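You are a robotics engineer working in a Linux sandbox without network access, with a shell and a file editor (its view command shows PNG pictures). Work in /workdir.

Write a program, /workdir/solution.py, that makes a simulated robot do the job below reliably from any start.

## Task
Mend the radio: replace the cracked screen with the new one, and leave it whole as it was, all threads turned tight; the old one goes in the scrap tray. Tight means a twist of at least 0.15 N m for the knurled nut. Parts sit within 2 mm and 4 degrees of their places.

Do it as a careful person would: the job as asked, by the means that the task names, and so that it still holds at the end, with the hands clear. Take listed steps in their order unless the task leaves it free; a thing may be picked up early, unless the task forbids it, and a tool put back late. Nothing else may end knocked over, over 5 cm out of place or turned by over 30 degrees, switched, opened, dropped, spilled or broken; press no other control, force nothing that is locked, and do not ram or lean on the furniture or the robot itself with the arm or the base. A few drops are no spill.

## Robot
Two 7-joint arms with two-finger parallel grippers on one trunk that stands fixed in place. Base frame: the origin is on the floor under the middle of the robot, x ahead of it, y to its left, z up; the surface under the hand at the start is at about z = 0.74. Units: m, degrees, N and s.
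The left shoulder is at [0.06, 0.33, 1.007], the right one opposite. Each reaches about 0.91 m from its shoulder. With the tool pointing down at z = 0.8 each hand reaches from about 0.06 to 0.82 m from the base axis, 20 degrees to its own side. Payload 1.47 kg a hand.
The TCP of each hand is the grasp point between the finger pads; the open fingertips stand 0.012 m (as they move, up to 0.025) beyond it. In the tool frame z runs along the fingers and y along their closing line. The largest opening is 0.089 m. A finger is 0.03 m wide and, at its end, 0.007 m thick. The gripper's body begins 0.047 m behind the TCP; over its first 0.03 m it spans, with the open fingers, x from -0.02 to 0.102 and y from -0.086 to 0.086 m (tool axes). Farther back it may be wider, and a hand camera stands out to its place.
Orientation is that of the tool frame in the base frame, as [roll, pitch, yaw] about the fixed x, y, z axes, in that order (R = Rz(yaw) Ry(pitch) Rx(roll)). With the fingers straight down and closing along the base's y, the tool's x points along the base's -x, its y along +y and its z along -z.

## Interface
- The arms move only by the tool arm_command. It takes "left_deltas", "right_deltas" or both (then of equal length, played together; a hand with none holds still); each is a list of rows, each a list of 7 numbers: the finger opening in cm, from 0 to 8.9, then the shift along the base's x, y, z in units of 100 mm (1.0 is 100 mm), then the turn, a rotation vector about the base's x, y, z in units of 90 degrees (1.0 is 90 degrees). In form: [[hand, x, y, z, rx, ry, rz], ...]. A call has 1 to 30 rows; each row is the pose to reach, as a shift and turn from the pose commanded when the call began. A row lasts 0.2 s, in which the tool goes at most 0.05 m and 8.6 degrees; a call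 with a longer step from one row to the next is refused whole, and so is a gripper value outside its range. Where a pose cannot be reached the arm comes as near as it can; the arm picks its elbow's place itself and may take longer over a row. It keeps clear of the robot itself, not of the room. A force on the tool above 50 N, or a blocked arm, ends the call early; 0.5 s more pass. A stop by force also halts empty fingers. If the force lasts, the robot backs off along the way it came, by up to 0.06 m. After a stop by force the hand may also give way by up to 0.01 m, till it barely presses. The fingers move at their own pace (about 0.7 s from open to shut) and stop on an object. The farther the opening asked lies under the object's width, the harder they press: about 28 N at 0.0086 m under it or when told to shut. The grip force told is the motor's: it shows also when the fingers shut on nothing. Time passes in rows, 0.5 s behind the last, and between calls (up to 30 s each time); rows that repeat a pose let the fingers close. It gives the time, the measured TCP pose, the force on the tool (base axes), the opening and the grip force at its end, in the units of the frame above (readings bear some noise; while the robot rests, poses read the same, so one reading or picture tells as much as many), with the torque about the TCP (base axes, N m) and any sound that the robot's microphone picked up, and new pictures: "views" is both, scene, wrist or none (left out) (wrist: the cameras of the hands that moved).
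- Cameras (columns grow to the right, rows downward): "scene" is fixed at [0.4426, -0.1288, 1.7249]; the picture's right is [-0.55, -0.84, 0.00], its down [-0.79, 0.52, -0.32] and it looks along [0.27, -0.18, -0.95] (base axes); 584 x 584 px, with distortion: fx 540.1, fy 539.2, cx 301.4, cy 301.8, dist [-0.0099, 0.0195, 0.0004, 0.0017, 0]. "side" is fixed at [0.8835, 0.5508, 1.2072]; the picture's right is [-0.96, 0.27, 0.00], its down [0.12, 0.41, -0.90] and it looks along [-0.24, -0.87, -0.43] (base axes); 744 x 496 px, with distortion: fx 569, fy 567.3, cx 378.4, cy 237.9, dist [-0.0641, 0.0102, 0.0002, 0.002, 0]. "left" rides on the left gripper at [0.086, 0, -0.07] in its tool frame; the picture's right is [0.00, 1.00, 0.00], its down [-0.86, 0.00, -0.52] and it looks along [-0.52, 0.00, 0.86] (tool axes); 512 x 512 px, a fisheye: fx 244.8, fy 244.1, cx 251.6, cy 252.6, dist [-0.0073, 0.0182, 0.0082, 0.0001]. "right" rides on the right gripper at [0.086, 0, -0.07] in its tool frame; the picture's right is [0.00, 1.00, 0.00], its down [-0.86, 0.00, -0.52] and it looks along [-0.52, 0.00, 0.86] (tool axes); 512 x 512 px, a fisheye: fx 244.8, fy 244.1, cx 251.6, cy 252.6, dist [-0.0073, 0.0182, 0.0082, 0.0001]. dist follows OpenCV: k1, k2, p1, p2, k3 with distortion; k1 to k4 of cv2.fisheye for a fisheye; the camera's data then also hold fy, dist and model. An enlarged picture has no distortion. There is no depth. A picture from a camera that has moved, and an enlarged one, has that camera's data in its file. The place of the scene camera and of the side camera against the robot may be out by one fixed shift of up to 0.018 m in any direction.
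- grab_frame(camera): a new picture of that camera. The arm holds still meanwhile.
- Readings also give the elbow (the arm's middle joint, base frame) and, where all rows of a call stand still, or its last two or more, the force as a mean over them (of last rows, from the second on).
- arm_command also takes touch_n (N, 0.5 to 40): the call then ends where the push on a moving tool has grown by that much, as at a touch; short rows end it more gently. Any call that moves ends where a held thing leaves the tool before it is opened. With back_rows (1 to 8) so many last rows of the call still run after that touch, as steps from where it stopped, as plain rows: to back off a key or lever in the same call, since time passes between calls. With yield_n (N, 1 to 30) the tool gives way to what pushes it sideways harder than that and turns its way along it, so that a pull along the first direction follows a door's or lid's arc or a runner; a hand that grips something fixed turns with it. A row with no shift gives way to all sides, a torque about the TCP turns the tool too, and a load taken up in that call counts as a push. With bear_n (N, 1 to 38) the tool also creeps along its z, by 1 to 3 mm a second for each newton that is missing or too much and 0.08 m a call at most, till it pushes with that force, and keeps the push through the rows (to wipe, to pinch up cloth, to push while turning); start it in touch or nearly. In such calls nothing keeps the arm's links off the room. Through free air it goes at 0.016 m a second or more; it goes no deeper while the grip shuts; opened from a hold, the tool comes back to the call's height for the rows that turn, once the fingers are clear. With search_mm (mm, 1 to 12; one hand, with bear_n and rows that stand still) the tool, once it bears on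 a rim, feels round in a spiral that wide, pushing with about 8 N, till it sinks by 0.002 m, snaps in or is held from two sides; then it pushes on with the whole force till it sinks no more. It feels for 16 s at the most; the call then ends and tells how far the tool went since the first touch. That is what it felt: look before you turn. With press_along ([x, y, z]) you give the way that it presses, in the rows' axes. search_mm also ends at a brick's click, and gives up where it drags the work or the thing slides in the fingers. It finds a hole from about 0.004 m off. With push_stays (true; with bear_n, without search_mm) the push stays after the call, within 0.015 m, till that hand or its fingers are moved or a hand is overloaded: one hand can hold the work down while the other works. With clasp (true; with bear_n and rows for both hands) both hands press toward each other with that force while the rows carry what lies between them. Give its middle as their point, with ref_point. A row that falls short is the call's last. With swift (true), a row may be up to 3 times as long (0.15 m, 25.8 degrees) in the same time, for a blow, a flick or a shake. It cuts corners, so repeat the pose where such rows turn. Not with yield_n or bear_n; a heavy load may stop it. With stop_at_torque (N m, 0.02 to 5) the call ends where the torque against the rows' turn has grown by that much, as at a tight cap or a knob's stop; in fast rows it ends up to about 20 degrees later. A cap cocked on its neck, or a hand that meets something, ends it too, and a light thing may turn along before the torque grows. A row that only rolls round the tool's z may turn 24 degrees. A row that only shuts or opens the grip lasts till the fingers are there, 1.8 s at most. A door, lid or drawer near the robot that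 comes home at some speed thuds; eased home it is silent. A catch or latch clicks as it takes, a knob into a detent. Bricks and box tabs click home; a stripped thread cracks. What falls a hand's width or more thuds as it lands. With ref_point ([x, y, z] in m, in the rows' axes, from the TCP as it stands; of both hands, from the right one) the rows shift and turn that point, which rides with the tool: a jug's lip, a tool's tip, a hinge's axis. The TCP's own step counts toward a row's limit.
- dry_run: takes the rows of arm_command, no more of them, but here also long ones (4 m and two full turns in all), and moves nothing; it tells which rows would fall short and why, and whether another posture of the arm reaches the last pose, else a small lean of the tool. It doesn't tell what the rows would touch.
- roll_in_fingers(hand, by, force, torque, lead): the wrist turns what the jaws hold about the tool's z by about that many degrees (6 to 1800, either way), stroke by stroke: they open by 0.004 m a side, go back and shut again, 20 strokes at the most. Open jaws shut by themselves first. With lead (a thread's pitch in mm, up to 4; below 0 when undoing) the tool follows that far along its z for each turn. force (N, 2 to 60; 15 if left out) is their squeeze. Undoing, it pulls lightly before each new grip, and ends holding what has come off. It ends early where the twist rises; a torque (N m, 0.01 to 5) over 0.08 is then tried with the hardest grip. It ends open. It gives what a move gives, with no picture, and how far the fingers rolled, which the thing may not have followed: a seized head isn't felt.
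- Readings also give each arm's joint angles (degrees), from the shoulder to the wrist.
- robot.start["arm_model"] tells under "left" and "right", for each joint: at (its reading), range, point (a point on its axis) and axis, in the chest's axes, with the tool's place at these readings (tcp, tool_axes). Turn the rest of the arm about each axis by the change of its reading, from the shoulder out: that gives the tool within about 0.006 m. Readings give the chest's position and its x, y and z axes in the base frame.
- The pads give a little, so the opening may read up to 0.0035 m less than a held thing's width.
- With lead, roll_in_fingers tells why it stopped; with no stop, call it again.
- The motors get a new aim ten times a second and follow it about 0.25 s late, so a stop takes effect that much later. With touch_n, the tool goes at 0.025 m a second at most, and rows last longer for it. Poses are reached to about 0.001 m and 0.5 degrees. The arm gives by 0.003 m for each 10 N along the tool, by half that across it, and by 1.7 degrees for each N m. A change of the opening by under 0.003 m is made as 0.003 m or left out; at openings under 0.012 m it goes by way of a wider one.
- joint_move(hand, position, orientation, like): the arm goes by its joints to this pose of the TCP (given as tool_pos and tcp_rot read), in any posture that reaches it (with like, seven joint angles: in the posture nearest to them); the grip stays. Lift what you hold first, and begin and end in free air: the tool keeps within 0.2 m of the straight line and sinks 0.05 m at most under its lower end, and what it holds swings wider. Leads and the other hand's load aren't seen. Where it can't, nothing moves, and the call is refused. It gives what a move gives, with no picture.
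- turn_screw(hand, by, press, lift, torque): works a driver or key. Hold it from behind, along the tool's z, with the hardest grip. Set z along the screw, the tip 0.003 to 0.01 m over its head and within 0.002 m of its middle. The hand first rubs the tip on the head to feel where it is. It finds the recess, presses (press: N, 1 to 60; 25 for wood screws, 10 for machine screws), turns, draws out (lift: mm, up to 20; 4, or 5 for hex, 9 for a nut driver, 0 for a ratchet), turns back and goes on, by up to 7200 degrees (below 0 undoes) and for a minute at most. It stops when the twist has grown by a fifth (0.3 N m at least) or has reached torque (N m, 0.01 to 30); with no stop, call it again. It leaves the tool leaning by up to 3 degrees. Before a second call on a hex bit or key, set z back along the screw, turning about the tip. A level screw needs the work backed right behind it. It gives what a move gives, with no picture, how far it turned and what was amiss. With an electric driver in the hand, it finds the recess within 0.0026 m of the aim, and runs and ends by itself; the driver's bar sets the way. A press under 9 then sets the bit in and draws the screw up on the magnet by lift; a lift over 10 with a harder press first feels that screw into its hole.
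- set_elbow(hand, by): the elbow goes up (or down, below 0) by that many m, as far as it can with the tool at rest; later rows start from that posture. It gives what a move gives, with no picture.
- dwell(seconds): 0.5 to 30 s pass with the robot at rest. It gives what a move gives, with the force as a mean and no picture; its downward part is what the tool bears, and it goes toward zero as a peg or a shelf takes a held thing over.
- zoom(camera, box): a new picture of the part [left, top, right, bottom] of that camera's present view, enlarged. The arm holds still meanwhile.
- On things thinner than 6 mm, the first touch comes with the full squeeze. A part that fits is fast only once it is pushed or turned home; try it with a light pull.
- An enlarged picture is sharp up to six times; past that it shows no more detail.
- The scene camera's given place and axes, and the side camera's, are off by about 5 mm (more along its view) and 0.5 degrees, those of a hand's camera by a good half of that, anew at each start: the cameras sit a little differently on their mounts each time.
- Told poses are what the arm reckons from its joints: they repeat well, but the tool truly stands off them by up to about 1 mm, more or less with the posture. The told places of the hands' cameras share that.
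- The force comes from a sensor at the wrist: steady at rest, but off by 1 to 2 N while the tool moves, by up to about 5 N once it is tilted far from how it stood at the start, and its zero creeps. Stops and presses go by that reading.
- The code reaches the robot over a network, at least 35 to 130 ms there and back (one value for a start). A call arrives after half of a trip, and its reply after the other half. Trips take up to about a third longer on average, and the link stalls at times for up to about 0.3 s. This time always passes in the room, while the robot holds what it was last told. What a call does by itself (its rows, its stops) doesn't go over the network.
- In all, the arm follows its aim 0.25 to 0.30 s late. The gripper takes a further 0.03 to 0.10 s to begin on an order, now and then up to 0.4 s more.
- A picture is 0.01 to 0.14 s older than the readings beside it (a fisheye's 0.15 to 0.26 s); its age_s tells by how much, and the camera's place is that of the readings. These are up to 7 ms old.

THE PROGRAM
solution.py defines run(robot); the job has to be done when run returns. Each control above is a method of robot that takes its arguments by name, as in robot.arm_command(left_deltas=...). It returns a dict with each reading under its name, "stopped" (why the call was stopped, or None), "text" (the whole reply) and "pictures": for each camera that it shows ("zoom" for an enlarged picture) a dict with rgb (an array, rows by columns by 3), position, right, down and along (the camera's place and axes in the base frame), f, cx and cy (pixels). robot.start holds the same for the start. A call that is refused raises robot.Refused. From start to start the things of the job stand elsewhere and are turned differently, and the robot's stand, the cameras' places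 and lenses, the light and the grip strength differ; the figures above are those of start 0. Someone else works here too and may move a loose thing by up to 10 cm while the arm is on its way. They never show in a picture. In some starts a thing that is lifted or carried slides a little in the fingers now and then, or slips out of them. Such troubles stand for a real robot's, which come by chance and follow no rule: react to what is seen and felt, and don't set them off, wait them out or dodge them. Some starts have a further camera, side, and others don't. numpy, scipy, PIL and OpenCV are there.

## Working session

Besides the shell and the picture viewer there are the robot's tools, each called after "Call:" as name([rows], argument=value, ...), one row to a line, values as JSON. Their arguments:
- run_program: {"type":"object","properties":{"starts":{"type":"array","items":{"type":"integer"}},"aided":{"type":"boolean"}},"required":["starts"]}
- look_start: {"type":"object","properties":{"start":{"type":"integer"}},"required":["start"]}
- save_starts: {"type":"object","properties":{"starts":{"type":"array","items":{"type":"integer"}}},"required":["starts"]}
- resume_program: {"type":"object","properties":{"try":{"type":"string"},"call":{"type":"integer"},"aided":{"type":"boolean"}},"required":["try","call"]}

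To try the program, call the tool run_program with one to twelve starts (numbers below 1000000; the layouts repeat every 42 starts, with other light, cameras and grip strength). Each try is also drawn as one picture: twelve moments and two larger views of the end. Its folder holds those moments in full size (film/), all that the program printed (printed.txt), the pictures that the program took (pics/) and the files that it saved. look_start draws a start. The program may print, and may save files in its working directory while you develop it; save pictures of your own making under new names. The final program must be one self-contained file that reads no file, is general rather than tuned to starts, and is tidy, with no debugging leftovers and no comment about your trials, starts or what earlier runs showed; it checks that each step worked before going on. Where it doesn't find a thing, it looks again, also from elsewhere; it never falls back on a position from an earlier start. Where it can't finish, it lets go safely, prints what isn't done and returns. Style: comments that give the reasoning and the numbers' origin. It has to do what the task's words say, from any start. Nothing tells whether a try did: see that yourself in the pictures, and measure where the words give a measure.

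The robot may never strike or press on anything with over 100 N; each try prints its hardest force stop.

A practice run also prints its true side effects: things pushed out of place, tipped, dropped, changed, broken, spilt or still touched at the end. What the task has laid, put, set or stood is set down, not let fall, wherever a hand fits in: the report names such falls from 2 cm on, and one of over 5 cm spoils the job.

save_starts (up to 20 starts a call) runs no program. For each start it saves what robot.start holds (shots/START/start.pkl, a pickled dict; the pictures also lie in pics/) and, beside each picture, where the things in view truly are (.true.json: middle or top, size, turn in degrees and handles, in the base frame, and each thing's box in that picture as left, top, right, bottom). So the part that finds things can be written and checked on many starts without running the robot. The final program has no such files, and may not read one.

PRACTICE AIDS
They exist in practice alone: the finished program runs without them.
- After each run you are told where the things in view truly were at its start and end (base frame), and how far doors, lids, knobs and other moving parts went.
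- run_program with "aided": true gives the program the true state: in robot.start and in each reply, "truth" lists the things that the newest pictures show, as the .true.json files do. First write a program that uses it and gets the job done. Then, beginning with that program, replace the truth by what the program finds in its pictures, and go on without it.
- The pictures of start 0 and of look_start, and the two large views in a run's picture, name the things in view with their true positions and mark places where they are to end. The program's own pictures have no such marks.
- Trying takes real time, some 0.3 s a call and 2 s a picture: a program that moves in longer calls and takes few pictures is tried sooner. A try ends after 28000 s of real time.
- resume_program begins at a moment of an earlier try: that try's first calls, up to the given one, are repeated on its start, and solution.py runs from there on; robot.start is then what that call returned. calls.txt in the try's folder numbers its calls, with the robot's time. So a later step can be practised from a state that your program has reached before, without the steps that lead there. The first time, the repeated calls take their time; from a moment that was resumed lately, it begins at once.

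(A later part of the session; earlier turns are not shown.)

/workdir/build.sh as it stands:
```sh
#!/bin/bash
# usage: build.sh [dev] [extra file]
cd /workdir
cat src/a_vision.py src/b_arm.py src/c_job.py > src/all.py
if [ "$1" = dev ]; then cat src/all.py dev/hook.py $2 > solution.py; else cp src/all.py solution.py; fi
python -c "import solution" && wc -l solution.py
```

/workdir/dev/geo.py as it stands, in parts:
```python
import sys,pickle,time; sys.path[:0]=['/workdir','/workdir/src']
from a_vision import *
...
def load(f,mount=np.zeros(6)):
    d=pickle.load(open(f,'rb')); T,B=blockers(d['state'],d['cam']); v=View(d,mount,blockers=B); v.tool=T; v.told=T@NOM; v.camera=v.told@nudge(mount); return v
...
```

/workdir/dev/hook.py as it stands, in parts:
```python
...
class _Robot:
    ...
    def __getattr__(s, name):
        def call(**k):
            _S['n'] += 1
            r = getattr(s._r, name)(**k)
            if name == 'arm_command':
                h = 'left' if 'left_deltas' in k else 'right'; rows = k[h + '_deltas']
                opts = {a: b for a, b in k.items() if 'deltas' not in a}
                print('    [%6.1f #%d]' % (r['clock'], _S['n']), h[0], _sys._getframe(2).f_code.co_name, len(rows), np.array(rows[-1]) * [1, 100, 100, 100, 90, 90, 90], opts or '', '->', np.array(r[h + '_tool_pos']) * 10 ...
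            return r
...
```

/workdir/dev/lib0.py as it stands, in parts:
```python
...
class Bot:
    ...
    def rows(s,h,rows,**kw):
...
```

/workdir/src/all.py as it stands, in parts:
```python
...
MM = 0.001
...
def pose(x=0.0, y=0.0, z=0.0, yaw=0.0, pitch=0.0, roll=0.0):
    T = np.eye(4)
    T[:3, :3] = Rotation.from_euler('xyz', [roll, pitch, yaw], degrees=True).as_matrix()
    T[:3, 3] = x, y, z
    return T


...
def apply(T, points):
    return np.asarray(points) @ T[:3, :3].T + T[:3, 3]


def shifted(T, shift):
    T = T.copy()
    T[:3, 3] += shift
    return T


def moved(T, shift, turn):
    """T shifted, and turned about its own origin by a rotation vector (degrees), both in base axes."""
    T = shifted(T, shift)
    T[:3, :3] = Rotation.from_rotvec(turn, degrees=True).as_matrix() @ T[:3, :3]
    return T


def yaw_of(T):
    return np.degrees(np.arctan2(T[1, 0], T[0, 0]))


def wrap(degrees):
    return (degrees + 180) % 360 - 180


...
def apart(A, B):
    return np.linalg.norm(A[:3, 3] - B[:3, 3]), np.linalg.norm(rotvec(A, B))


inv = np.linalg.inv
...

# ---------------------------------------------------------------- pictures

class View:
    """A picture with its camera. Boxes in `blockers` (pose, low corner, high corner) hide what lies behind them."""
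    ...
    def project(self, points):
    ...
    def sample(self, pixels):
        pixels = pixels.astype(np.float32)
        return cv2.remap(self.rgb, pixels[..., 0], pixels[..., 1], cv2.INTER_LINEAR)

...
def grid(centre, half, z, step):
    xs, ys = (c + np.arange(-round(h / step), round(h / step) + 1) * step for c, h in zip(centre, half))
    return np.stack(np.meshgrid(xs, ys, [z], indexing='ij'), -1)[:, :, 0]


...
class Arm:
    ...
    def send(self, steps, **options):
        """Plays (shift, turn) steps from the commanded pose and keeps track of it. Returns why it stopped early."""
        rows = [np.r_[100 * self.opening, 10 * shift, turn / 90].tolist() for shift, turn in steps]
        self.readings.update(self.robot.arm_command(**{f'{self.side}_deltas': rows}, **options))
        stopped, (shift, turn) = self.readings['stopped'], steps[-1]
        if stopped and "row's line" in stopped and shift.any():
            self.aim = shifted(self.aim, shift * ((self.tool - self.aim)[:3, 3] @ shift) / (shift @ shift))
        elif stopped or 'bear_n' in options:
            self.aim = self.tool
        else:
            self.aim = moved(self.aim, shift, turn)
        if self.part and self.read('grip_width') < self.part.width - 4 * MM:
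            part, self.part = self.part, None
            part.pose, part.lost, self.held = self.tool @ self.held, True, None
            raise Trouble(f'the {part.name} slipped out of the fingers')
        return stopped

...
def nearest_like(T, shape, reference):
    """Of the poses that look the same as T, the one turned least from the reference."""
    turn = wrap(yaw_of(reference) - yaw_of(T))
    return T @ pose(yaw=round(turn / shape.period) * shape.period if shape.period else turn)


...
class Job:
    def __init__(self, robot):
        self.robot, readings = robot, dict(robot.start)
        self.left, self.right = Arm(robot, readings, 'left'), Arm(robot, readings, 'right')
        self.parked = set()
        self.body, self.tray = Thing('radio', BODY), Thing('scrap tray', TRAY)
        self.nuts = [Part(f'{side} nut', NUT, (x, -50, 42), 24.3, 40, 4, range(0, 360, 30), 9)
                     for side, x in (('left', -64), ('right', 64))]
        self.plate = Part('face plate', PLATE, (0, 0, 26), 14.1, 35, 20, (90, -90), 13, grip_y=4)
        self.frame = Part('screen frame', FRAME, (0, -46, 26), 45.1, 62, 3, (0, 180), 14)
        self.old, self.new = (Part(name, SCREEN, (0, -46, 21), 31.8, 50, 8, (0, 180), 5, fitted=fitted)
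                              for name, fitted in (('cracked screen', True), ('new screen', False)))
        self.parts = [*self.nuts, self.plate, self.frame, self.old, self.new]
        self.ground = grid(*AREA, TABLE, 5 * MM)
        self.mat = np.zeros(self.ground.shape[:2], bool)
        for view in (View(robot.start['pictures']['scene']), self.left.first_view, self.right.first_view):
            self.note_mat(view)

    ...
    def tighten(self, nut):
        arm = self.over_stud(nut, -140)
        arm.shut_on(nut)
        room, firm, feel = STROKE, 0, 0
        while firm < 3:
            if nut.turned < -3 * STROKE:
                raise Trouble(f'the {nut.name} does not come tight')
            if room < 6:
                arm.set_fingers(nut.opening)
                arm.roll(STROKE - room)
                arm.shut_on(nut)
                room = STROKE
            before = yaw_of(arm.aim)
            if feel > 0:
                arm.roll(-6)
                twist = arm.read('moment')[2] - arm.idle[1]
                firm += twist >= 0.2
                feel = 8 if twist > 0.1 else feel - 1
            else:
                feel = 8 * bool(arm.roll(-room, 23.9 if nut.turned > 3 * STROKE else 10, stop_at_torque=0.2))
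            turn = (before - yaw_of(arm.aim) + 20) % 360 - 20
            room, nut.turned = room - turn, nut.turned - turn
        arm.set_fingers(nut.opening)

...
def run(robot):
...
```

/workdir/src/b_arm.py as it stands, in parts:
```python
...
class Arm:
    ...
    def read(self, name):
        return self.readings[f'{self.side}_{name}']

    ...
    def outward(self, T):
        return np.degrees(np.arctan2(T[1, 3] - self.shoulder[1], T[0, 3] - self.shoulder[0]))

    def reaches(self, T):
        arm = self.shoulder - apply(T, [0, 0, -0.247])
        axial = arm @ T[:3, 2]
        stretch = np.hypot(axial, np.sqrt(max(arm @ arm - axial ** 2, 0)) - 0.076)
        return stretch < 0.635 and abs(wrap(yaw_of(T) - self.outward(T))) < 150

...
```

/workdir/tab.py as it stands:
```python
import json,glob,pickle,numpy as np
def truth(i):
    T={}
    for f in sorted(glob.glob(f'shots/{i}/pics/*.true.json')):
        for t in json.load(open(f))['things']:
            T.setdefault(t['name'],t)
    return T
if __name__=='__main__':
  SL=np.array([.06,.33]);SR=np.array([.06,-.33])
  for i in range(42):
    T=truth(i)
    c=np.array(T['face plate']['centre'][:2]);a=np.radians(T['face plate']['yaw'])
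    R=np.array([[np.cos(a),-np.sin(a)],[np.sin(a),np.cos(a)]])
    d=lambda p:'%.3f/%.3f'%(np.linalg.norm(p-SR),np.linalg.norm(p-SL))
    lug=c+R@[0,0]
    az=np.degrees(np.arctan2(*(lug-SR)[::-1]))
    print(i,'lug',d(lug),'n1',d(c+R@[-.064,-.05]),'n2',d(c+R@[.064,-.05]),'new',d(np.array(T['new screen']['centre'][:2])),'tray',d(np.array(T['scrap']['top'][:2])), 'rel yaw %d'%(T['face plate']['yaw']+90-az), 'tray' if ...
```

```bash
cd /workdir && cat > dev/mock.py <<'E'
"""Ideal-world stand-in to check the job's logic, reach and parking on all layouts."""
import sys,pickle,importlib,traceback; sys.path[:0]=['/workdir','/workdir/src']
import numpy as np, cv2
import all as S
from all import pose,inv,MM,yaw_of,wrap,apart,moved,apply
from tab import truth
from scipy.spatial.transform import Rotation
class Refused(Exception): pass
class Bot:
    Refused=Refused
    def __init__(s,i):
        s.start=pickle.load(open(f'/workdir/shots/{i}/start.pkl','rb')); s.st=dict(s.start); T=truth(i); s.notes=[]; s.t=0
        R=pose(*T['face plate']['centre'][:2],.74,T['face plate']['yaw'])
        s.th={'body':[S.BODY,R,0],'plate':[S.PLATE,R@pose(0,0,.026),.0141],'frame':[S.FRAME,R@pose(0,-.046,.026),.045],'old':[S.SCREEN,R@pose(0,-.046,.021),.0318],
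          'n0':[S.NUT,R@pose(-.064,-.05,.042),.024],'n1':[S.NUT,R@pose(.064,-.05,.042),.024],'new':[S.SCREEN,pose(*T['new screen']['centre'][:2],.74,T['new screen']['yaw']),.0318],
          'tray':[S.TRAY,pose(*T['scrap']['top'][:2],.74,T.get('scrap tray',{}).get('yaw',0)),0]}
        s.first={k:v[1].copy() for k,v in s.th.items()}
        s.thread={'n0':0,'n1':0}; s.held={'left':None,'right':None}; s.path=[]; s.maxtilt=0; s.used=set()
        s.T={h:pose(*s.st[h+'_tool_pos'],*s.st[h+'_tcp_rot'][::-1]) for h in s.held}; s.j={h:s.st[h+'_joint angles'][6] for h in s.held}
    def floor(s,n,P):
        loc=(inv(s.th['body'][1])@P)[:3,3]
        if np.hypot(*loc[:2])<.1: return .74+{'n0':.0475,'n1':.0475,'plate':.026,'frame':.026}.get(n,.021)
        return .744 if apart(P,s.th['tray'][1])[0]<.05 else .74
    def arm_command(s,**k):
        h='left' if 'left_deltas' in k else 'right'; rows=np.array(k[h+'_deltas']); assert 1<=len(rows)<=30; sg=1 if h=='left' else -1
        sh=np.array([.06,.33*sg,1.007]); az=lambda T:np.degrees(np.arctan2(T[1,3]-sh[1],T[0,3]-sh[0]))
        T0=s.T[h]; stop=None; F=0; M=0; s.t+=.6
        for r in rows:
            assert 0<=r[0]<=8.9; s.t+=.2
            T=moved(T0,r[1:4]/10,r[4:]*90); P=s.T[h]; d,a=apart(P,T)
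            assert d<=.05 and (a<=8.6 or (d<1e-9 and a<=24 and abs(T[:3,2]-P[:3,2]).max()<1e-6)),(d,a)
            dy=wrap(yaw_of(T)-yaw_of(P)); s.j[h]+=sg*(dy*.92-(az(T)-az(P)))
            if abs(s.j[h])>172: s.notes.append('j7 %s %.0f'%(h,s.j[h]))
            v=sh-apply(T,[0,0,-.247]); ax=v@T[:3,2]; st=np.hypot(ax,np.sqrt(v@v-ax*ax)-.076)
            if st>.645: s.notes.append('stretch %s %.3f'%(h,st))
            if s.held[h]:
                n,H=s.held[h]
                if n in s.thread and s.thread[n] is not None:
                    s.thread[n]+=dy
                    if s.thread[n]>2300: s.thread[n]=None; s.held[h]=(n,inv(T)@S.shifted(s.th[n][1],[0,0,.0058]))
                    elif s.thread[n]<0:
                        M=.25; s.thread[n]=0
                        if 'stop_at_torque' in k: stop='torque'
                    elif T[2,3]>T0[2,3]+.002: F=-4
                else:
                    Q=T@H; f=s.floor(n,Q)
                    if Q[2,3]<f and 'touch_n' in k: T=S.shifted(T,[0,0,f-Q[2,3]]); stop="row's line"
                    s.th[n][1]=T@H
                    if n in s.thread and Q[2,3]<f and f>.78 and dy<-5: s.thread[n]=2160; s.th[n][1][2,3]=.782
                    s.maxtilt=max(s.maxtilt,np.degrees(np.arccos(-T[2,2]))); s.used.add(h)
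            s.T[h]=T; s.path.append((h,T[:3,3].copy(),s.held[h] and s.held[h][0]))
            if r[0]<1 and not s.held[h]:
                tip=apply(T,[0,0,.024]); c=[(np.linalg.norm(tip-apply(P,[0,0,{'plate':.02,'old':.008,'new':.008}.get(n,.004)])),n) for n,(_,P,w) in s.th.items() if w and not(n=='old' and apart(P,s.th['frame'][1])[0]<.01)]
                if min(c)[0]<.012: s.held[h]=(min(c)[1],inv(T)@s.th[min(c)[1]][1])
            elif r[0]>1: s.held[h]=None
            if stop: break
        e=Rotation.from_matrix(s.T[h][:3,:3]).as_euler('xyz',degrees=True)
        s.st.update({'stopped':stop,'text':'','clock':s.t,h+'_tool_pos':list(s.T[h][:3,3]),h+'_tcp_rot':list(e),h+'_ft_force':[0,0,F],h+'_moment':[0,0,M],h+'_grip_width':s.th[s.held[h][0]][2] if s.held[h] else rows[-1][0]/100,h+'_joint angles':[0]*6+[s.j[h]]})
        return dict(s.st)
    def grab_frame(s,camera): return {'pictures':{camera:dict(s.start['pictures'][camera],fake=True)}}
    def zoom(s,camera,box):
        if max(box[2]-box[0],box[3]-box[1])>400 : s.notes.append('wide')
        return {'pictures':{'zoom':dict(s.start['pictures'][camera],fake=True)}}
B=None
def fit(view,shape,T,loose=None,spans=None):
    c=[(apart(P,T)[0],n) for n,(sh,P,_) in B.th.items() if sh is shape]
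    return (S.nearest_like(B.th[min(c)[1]][1].copy(),shape,T),1.0) if min(c)[0]<.015 else (T.copy(),.1)
S.fit=fit
S.candidates=lambda view,shape,z,centre,half,count=3:[(.8,P.copy()) for sh,P,_ in B.th.values() if sh is shape and abs(P[2,3]-z)<.003 and (abs(P[:2,3]-centre)<half).all()]
S.on_mat=lambda *a:True
S.calibrate=lambda *a:(np.zeros(6),1)
if hasattr(S,'cracked'): S.cracked=lambda view,T:apart(T,B.th['old'][1])[0]<.01
nm=S.Job.note_mat; S.Job.note_mat=lambda s,v:v if v.picture.get('fake') else nm(s,v)
init=S.Job.__init__
def _i(s,r): init(s,r); B.job=s
S.Job.__init__=_i
if __name__=='__main__':
  ims=[]
  for i in map(int,sys.argv[1:]) if len(sys.argv)>1 else range(42):
    B=Bot(i); out=[]; S.print=lambda *a:out.append(' '.join(a))
    try: S.run(B)
    except Exception: out.append(traceback.format_exc())
    ok=all(apart(B.th[n][1],B.first[n])[0]<.001 for n in('plate','frame')) and apart(B.th['new'][1],B.first['old'])[0]<.001 and apart(B.th['old'][1],B.first['tray'])[0]<.03 and B.thread=={'n0':0,'n1':0}
    print(i,'OK' if ok else 'FAIL','t %.0f'%B.t,'tilt %.0f'%B.maxtilt,B.used,sorted(set(B.notes))[-3:],[o for o in out if not o.startswith('done')][:3],flush=True)
    G=S.grid((.6,-.1),(.4,.65),.74,.003); v=S.View(B.start['pictures']['scene']); im=np.clip(v.sample(v.project(G))[...,::-1]*1.5,0,255).astype(np.uint8).copy()
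    m=cv2.resize(B.job.mat.astype(np.uint8),im.shape[1::-1]); im[m>0]=im[m>0]*.5+[0,60,0]
    px=lambda p:tuple(np.round((p[1::-1]-G[0,0,1::-1])/.003).astype(int))
    for (h,p,n),(h2,q,_) in zip(B.path,B.path[1:]):
        if h==h2 and p[2]<.93: cv2.line(im,px(p),px(q),(0,255,255) if n else (255,128,0) if h=='right' else (255,0,255))
    pl=[p for h,p,n in B.path if n=='plate' and p[2]<.79]
    if pl: cv2.circle(im,px(pl[0]),int(.113/.003),(255,255,255))
    im=im[::-1,::-1].copy(); cv2.putText(im,str(i),(5,20),0,.7,(0,0,255),2); ims.append(im)
  for k in range(0,len(ims),15):
    g=ims[k:k+15]; g+=[g[0]*0]*(15-len(g)); cv2.imwrite('/workdir/v/mock%d.png'%(k//15),np.vstack([np.hstack(g[j:j+3]) for j in range(0,15,3)]))
E
time python dev/mock.py 0 11 37
```

```text
0 FAIL t 536 tilt 20 {'right', 'left'} [] ['Traceback (most recent call last):\n  File "/workdir/dev/mock.py", line 81, in <module>\n    try: S.run(B)\n         ~~~~~^^^\n  File "/workdir/src/all.py", line 998, in run\n    step()\n    ~~~~^^\n  File "/workdir/src/all.py", line 963, in tighten\n    feel = 8 * bool(arm.roll(-room, 23.9 if nut.turned > 3 * STROKE else 10, stop_at_torque=0.2))\n                    ~~~~~~~~^^^^^^^^^^^^^^^^^^^^^^^^^^^^^^^^^^^^^^^^^^^^^^^^^^^^^^^^^^^^^^^^^^^^\n  File "/workdir/src/all.py", line 427, in roll\n    return self.send([(np.zeros(3), axis * degrees * (i + 1) / count) for i in range(count)], **options)\n           ~~~~~~~~~^^^^^^^^^^^^^^^^^^^^^^^^^^^^^^^^^^^^^^^^^^^^^^^^^^^^^^^^^^^^^^^^^^^^^^^^^^^^^^^^^^^^\n  File "/workdir/src/all.py", line 366, in send\n    self.readings.update(self.robot.arm_command(**{f\'{self.side}_deltas\': rows}, **options))\n                         ~~~~~~~~~~~~~~~~~~~~~~^^^^^^^^^^^^^^^^^^^^^^^^^^^^^^^^^^^^^^^^^^^^\n  File "/workdir/dev/mock.py", line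 25, in arm_command\n    h=\'left\' if \'left_deltas\' in k else \'right\'; rows=np.array(k[h+\'_deltas\']); assert 1<=len(rows)<=30; sg=1 if h==\'left\' else -1\n                                                                                       ^^^^^^^^^^^^^^^^\nAssertionError\n']
11 FAIL t 576 tilt 20 {'right', 'left'} [] ['Traceback (most recent call last):\n  File "/workdir/dev/mock.py", line 81, in <module>\n    try: S.run(B)\n         ~~~~~^^^\n  File "/workdir/src/all.py", line 998, in run\n    step()\n    ~~~~^^\n  File "/workdir/src/all.py", line 963, in tighten\n    feel = 8 * bool(arm.roll(-room, 23.9 if nut.turned > 3 * STROKE else 10, stop_at_torque=0.2))\n                    ~~~~~~~~^^^^^^^^^^^^^^^^^^^^^^^^^^^^^^^^^^^^^^^^^^^^^^^^^^^^^^^^^^^^^^^^^^^^\n  File "/workdir/src/all.py", line 427, in roll\n    return self.send([(np.zeros(3), axis * degrees * (i + 1) / count) for i in range(count)], **options)\n           ~~~~~~~~~^^^^^^^^^^^^^^^^^^^^^^^^^^^^^^^^^^^^^^^^^^^^^^^^^^^^^^^^^^^^^^^^^^^^^^^^^^^^^^^^^^^^\n  File "/workdir/src/all.py", line 366, in send\n    self.readings.update(self.robot.arm_command(**{f\'{self.side}_deltas\': rows}, **options))\n                         ~~~~~~~~~~~~~~~~~~~~~~^^^^^^^^^^^^^^^^^^^^^^^^^^^^^^^^^^^^^^^^^^^^\n  File "/workdir/dev/mock.py", line 25, in arm_command\n    h=\'left\' if \'left_deltas\' in k else \'right\'; rows=np.array(k[h+\'_deltas\']); assert 1<=len(rows)<=30; sg=1 if h==\'left\' else -1\n                                                                                       ^^^^^^^^^^^^^^^^\nAssertionError\n']
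37 FAIL t 536 tilt 40 {'right', 'left'} [] ['Traceback (most recent call last):\n  File "/workdir/dev/mock.py", line 81, in <module>\n    try: S.run(B)\n         ~~~~~^^^\n  File "/workdir/src/all.py", line 998, in run\n    step()\n    ~~~~^^\n  File "/workdir/src/all.py", line 963, in tighten\n    feel = 8 * bool(arm.roll(-room, 23.9 if nut.turned > 3 * STROKE else 10, stop_at_torque=0.2))\n                    ~~~~~~~~^^^^^^^^^^^^^^^^^^^^^^^^^^^^^^^^^^^^^^^^^^^^^^^^^^^^^^^^^^^^^^^^^^^^\n  File "/workdir/src/all.py", line 427, in roll\n    return self.send([(np.zeros(3), axis * degrees * (i + 1) / count) for i in range(count)], **options)\n           ~~~~~~~~~^^^^^^^^^^^^^^^^^^^^^^^^^^^^^^^^^^^^^^^^^^^^^^^^^^^^^^^^^^^^^^^^^^^^^^^^^^^^^^^^^^^^\n  File "/workdir/src/all.py", line 366, in send\n    self.readings.update(self.robot.arm_command(**{f\'{self.side}_deltas\': rows}, **options))\n                         ~~~~~~~~~~~~~~~~~~~~~~^^^^^^^^^^^^^^^^^^^^^^^^^^^^^^^^^^^^^^^^^^^^\n  File "/workdir/dev/mock.py", line 25, in arm_command\n    h=\'left\' if \'left_deltas\' in k else \'right\'; rows=np.array(k[h+\'_deltas\']); assert 1<=len(rows)<=30; sg=1 if h==\'left\' else -1\n                                                                                       ^^^^^^^^^^^^^^^^\nAssertionError\n']
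real	0m3.893s
user	0m3.744s
sys	0m0.210s
```

```bash
cd /workdir && sed -i 's/3 \* STROKE else 10, stop/3 * STROKE else 12, stop/' src/c_job.py && ./build.sh dev && time python dev/mock.py 2>&1 | cut -c1-400
```

```text
1071 solution.py
0 OK t 661 tilt 20 {'right', 'left'} [] []
1 OK t 620 tilt 0 {'right'} [] []
2 OK t 645 tilt 5 {'right'} [] []
3 OK t 666 tilt 20 {'right', 'left'} [] []
/workdir/dev/mock.py:50: RuntimeWarning: invalid value encountered in arccos
  s.maxtilt=max(s.maxtilt,np.degrees(np.arccos(-T[2,2]))); s.used.add(h)
4 OK t 660 tilt 5 {'right', 'left'} [] []
5 OK t 620 tilt 0 {'right'} [] []
6 OK t 658 tilt 0 {'right', 'left'} [] []
7 OK t 656 tilt 0 {'right', 'left'} [] []
8 OK t 627 tilt 0 {'right'} [] []
9 OK t 659 tilt 0 {'right', 'left'} [] []
10 OK t 665 tilt 30 {'right', 'left'} [] []
11 OK t 698 tilt 20 {'right', 'left'} [] []
12 OK t 624 tilt 0 {'right'} [] []
13 OK t 658 tilt 0 {'right', 'left'} [] []
14 OK t 625 tilt 0 {'right'} [] []
15 OK t 663 tilt 25 {'right', 'left'} [] []
16 OK t 625 tilt 0 {'right'} [] []
17 OK t 656 tilt 0 {'right', 'left'} [] []
18 OK t 661 tilt 20 {'right', 'left'} [] []
19 OK t 622 tilt 0 {'right'} [] []
20 OK t 660 tilt 5 {'right', 'left'} [] []
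21 OK t 684 tilt 5 {'right', 'left'} [] []
22 OK t 690 tilt 25 {'right', 'left'} [] []
23 OK t 623 tilt 0 {'right'} [] []
24 OK t 663 tilt 0 {'right', 'left'} [] []
25 OK t 651 tilt 10 {'right'} [] []
26 OK t 660 tilt 5 {'right', 'left'} [] []
27 OK t 657 tilt 0 {'right', 'left'} [] []
28 OK t 688 tilt 20 {'right', 'left'} [] []
29 OK t 657 tilt 0 {'right', 'left'} [] []
30 OK t 619 tilt 0 {'right'} [] []
31 OK t 680 tilt 25 {'right', 'left'} [] []
32 OK t 686 tilt 20 {'right', 'left'} [] []
33 OK t 656 tilt 15 {'right', 'left'} [] []
34 OK t 661 tilt 0 {'right', 'left'} [] []
35 OK t 626 tilt 0 {'right'} [] []
36 OK t 684 tilt 10 {'right', 'left'} [] []
37 OK t 658 tilt 40 {'right', 'left'} [] []
38 OK t 647 tilt 10 {'right'} [] []
39 OK t 619 tilt 0 {'right'} [] []
40 OK t 629 tilt 0 {'right'} [] []
41 OK t 628 tilt 0 {'right'} [] []
real	0m43.413s
user	0m42.269s
sys	0m0.495s
```

View /workdir/v/mock0.png

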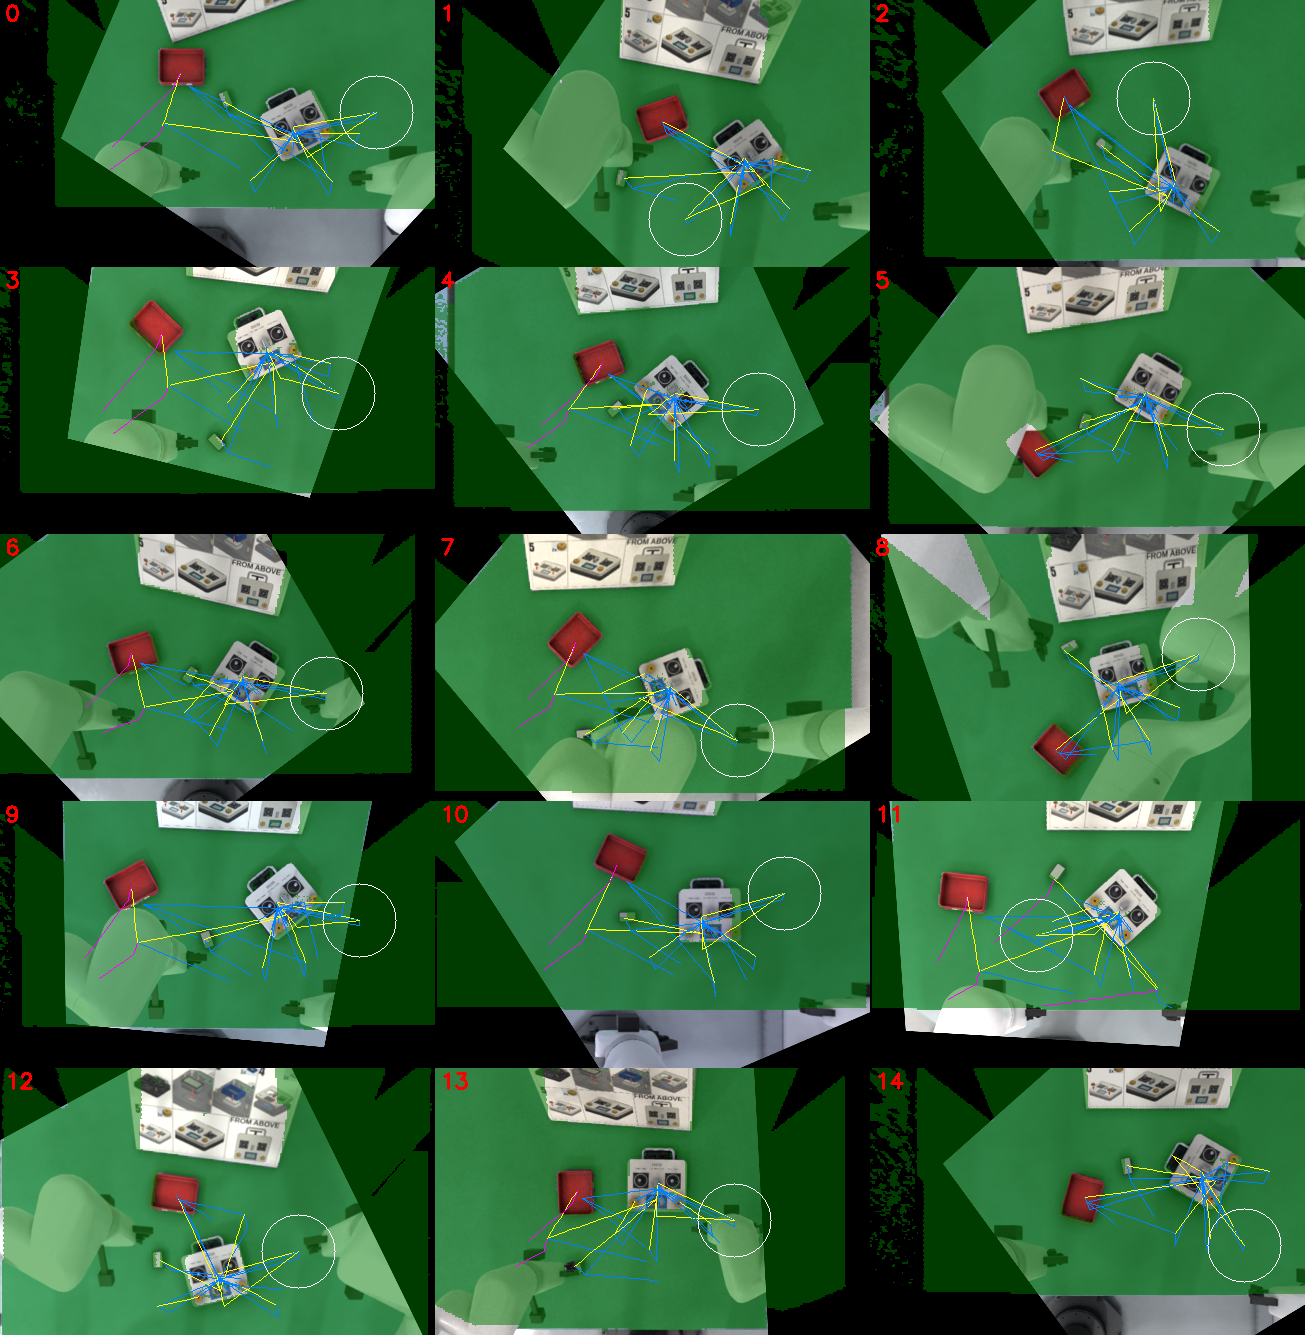

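View /workdir/v/mock1.png

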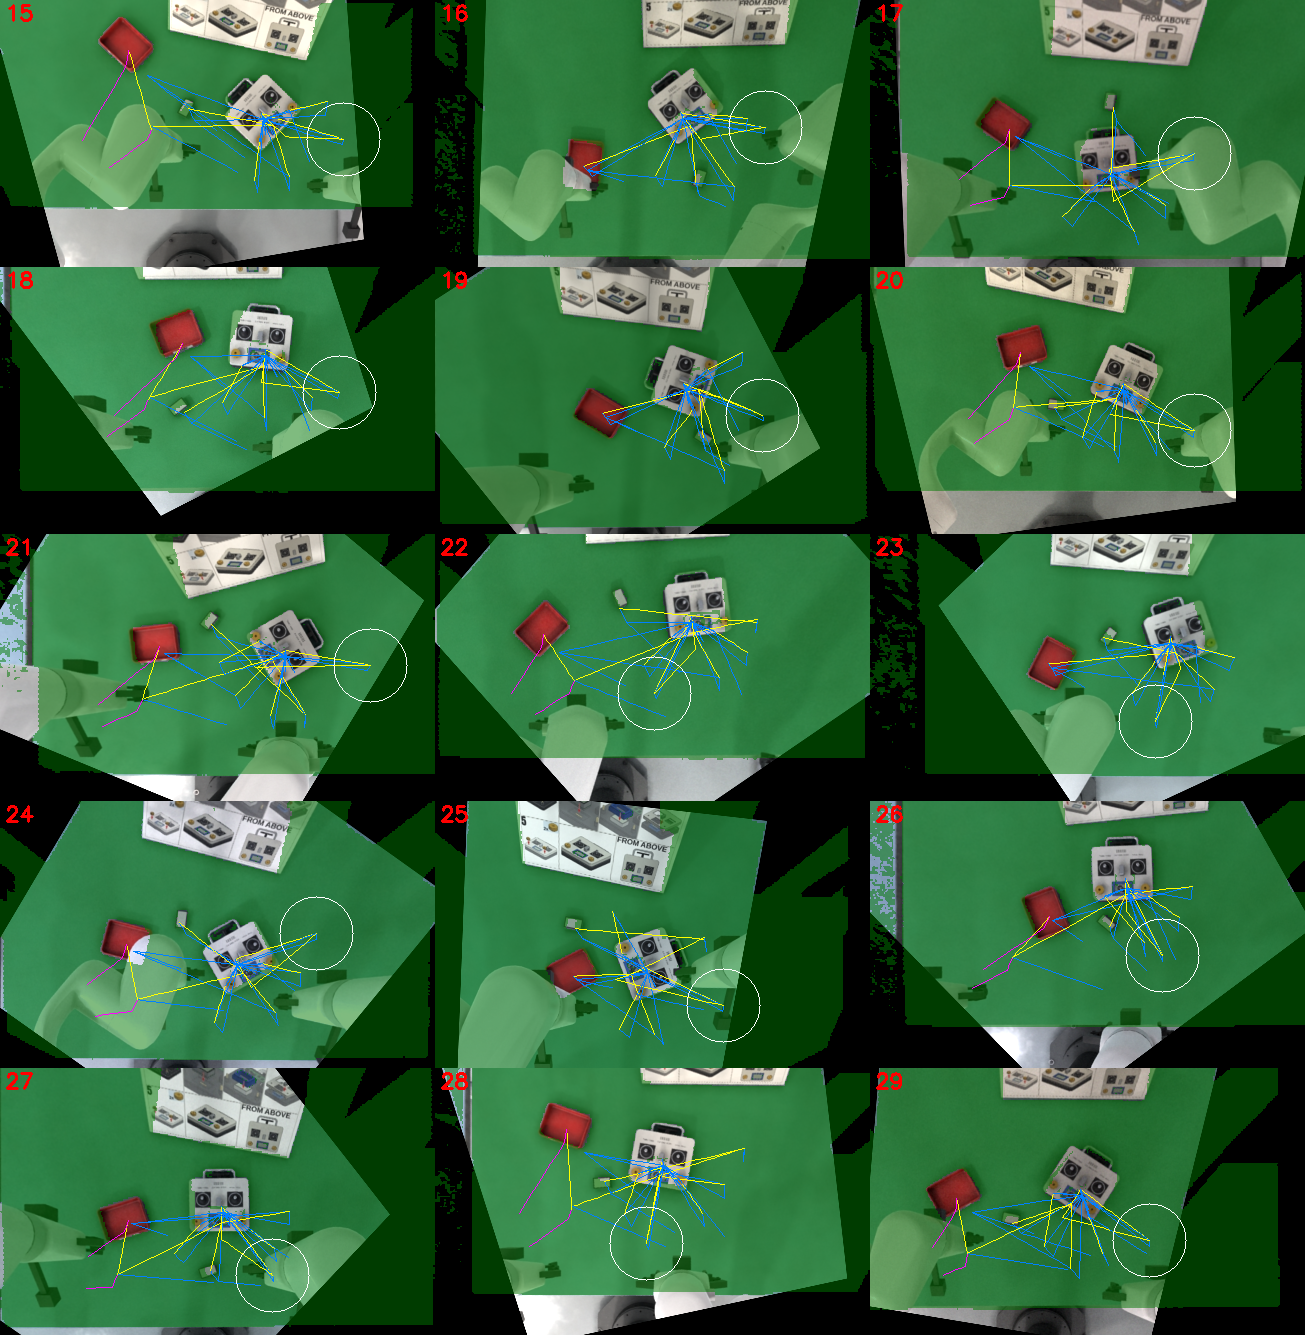

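```bash
cd /workdir && python - <<'E'
s=open('src/b_arm.py').read()
s=s.replace("return stretch < 0.635 and abs(wrap(yaw_of(T) - self.outward(T))) < 150","return stretch < 0.635 and abs(wrap(yaw_of(T) - self.outward(T))) < 150 and self.sense * T[1, 3] > -0.25")
open('src/b_arm.py','w').write(s)
E
./build.sh dev && python dev/mock.py 2>&1 | grep -v "OK.*\[\] \[\]" | cut -c1-300
```

```text
1071 solution.py
/workdir/dev/mock.py:50: RuntimeWarning: invalid value encountered in arccos
  s.maxtilt=max(s.maxtilt,np.degrees(np.arccos(-T[2,2]))); s.used.add(h)
```

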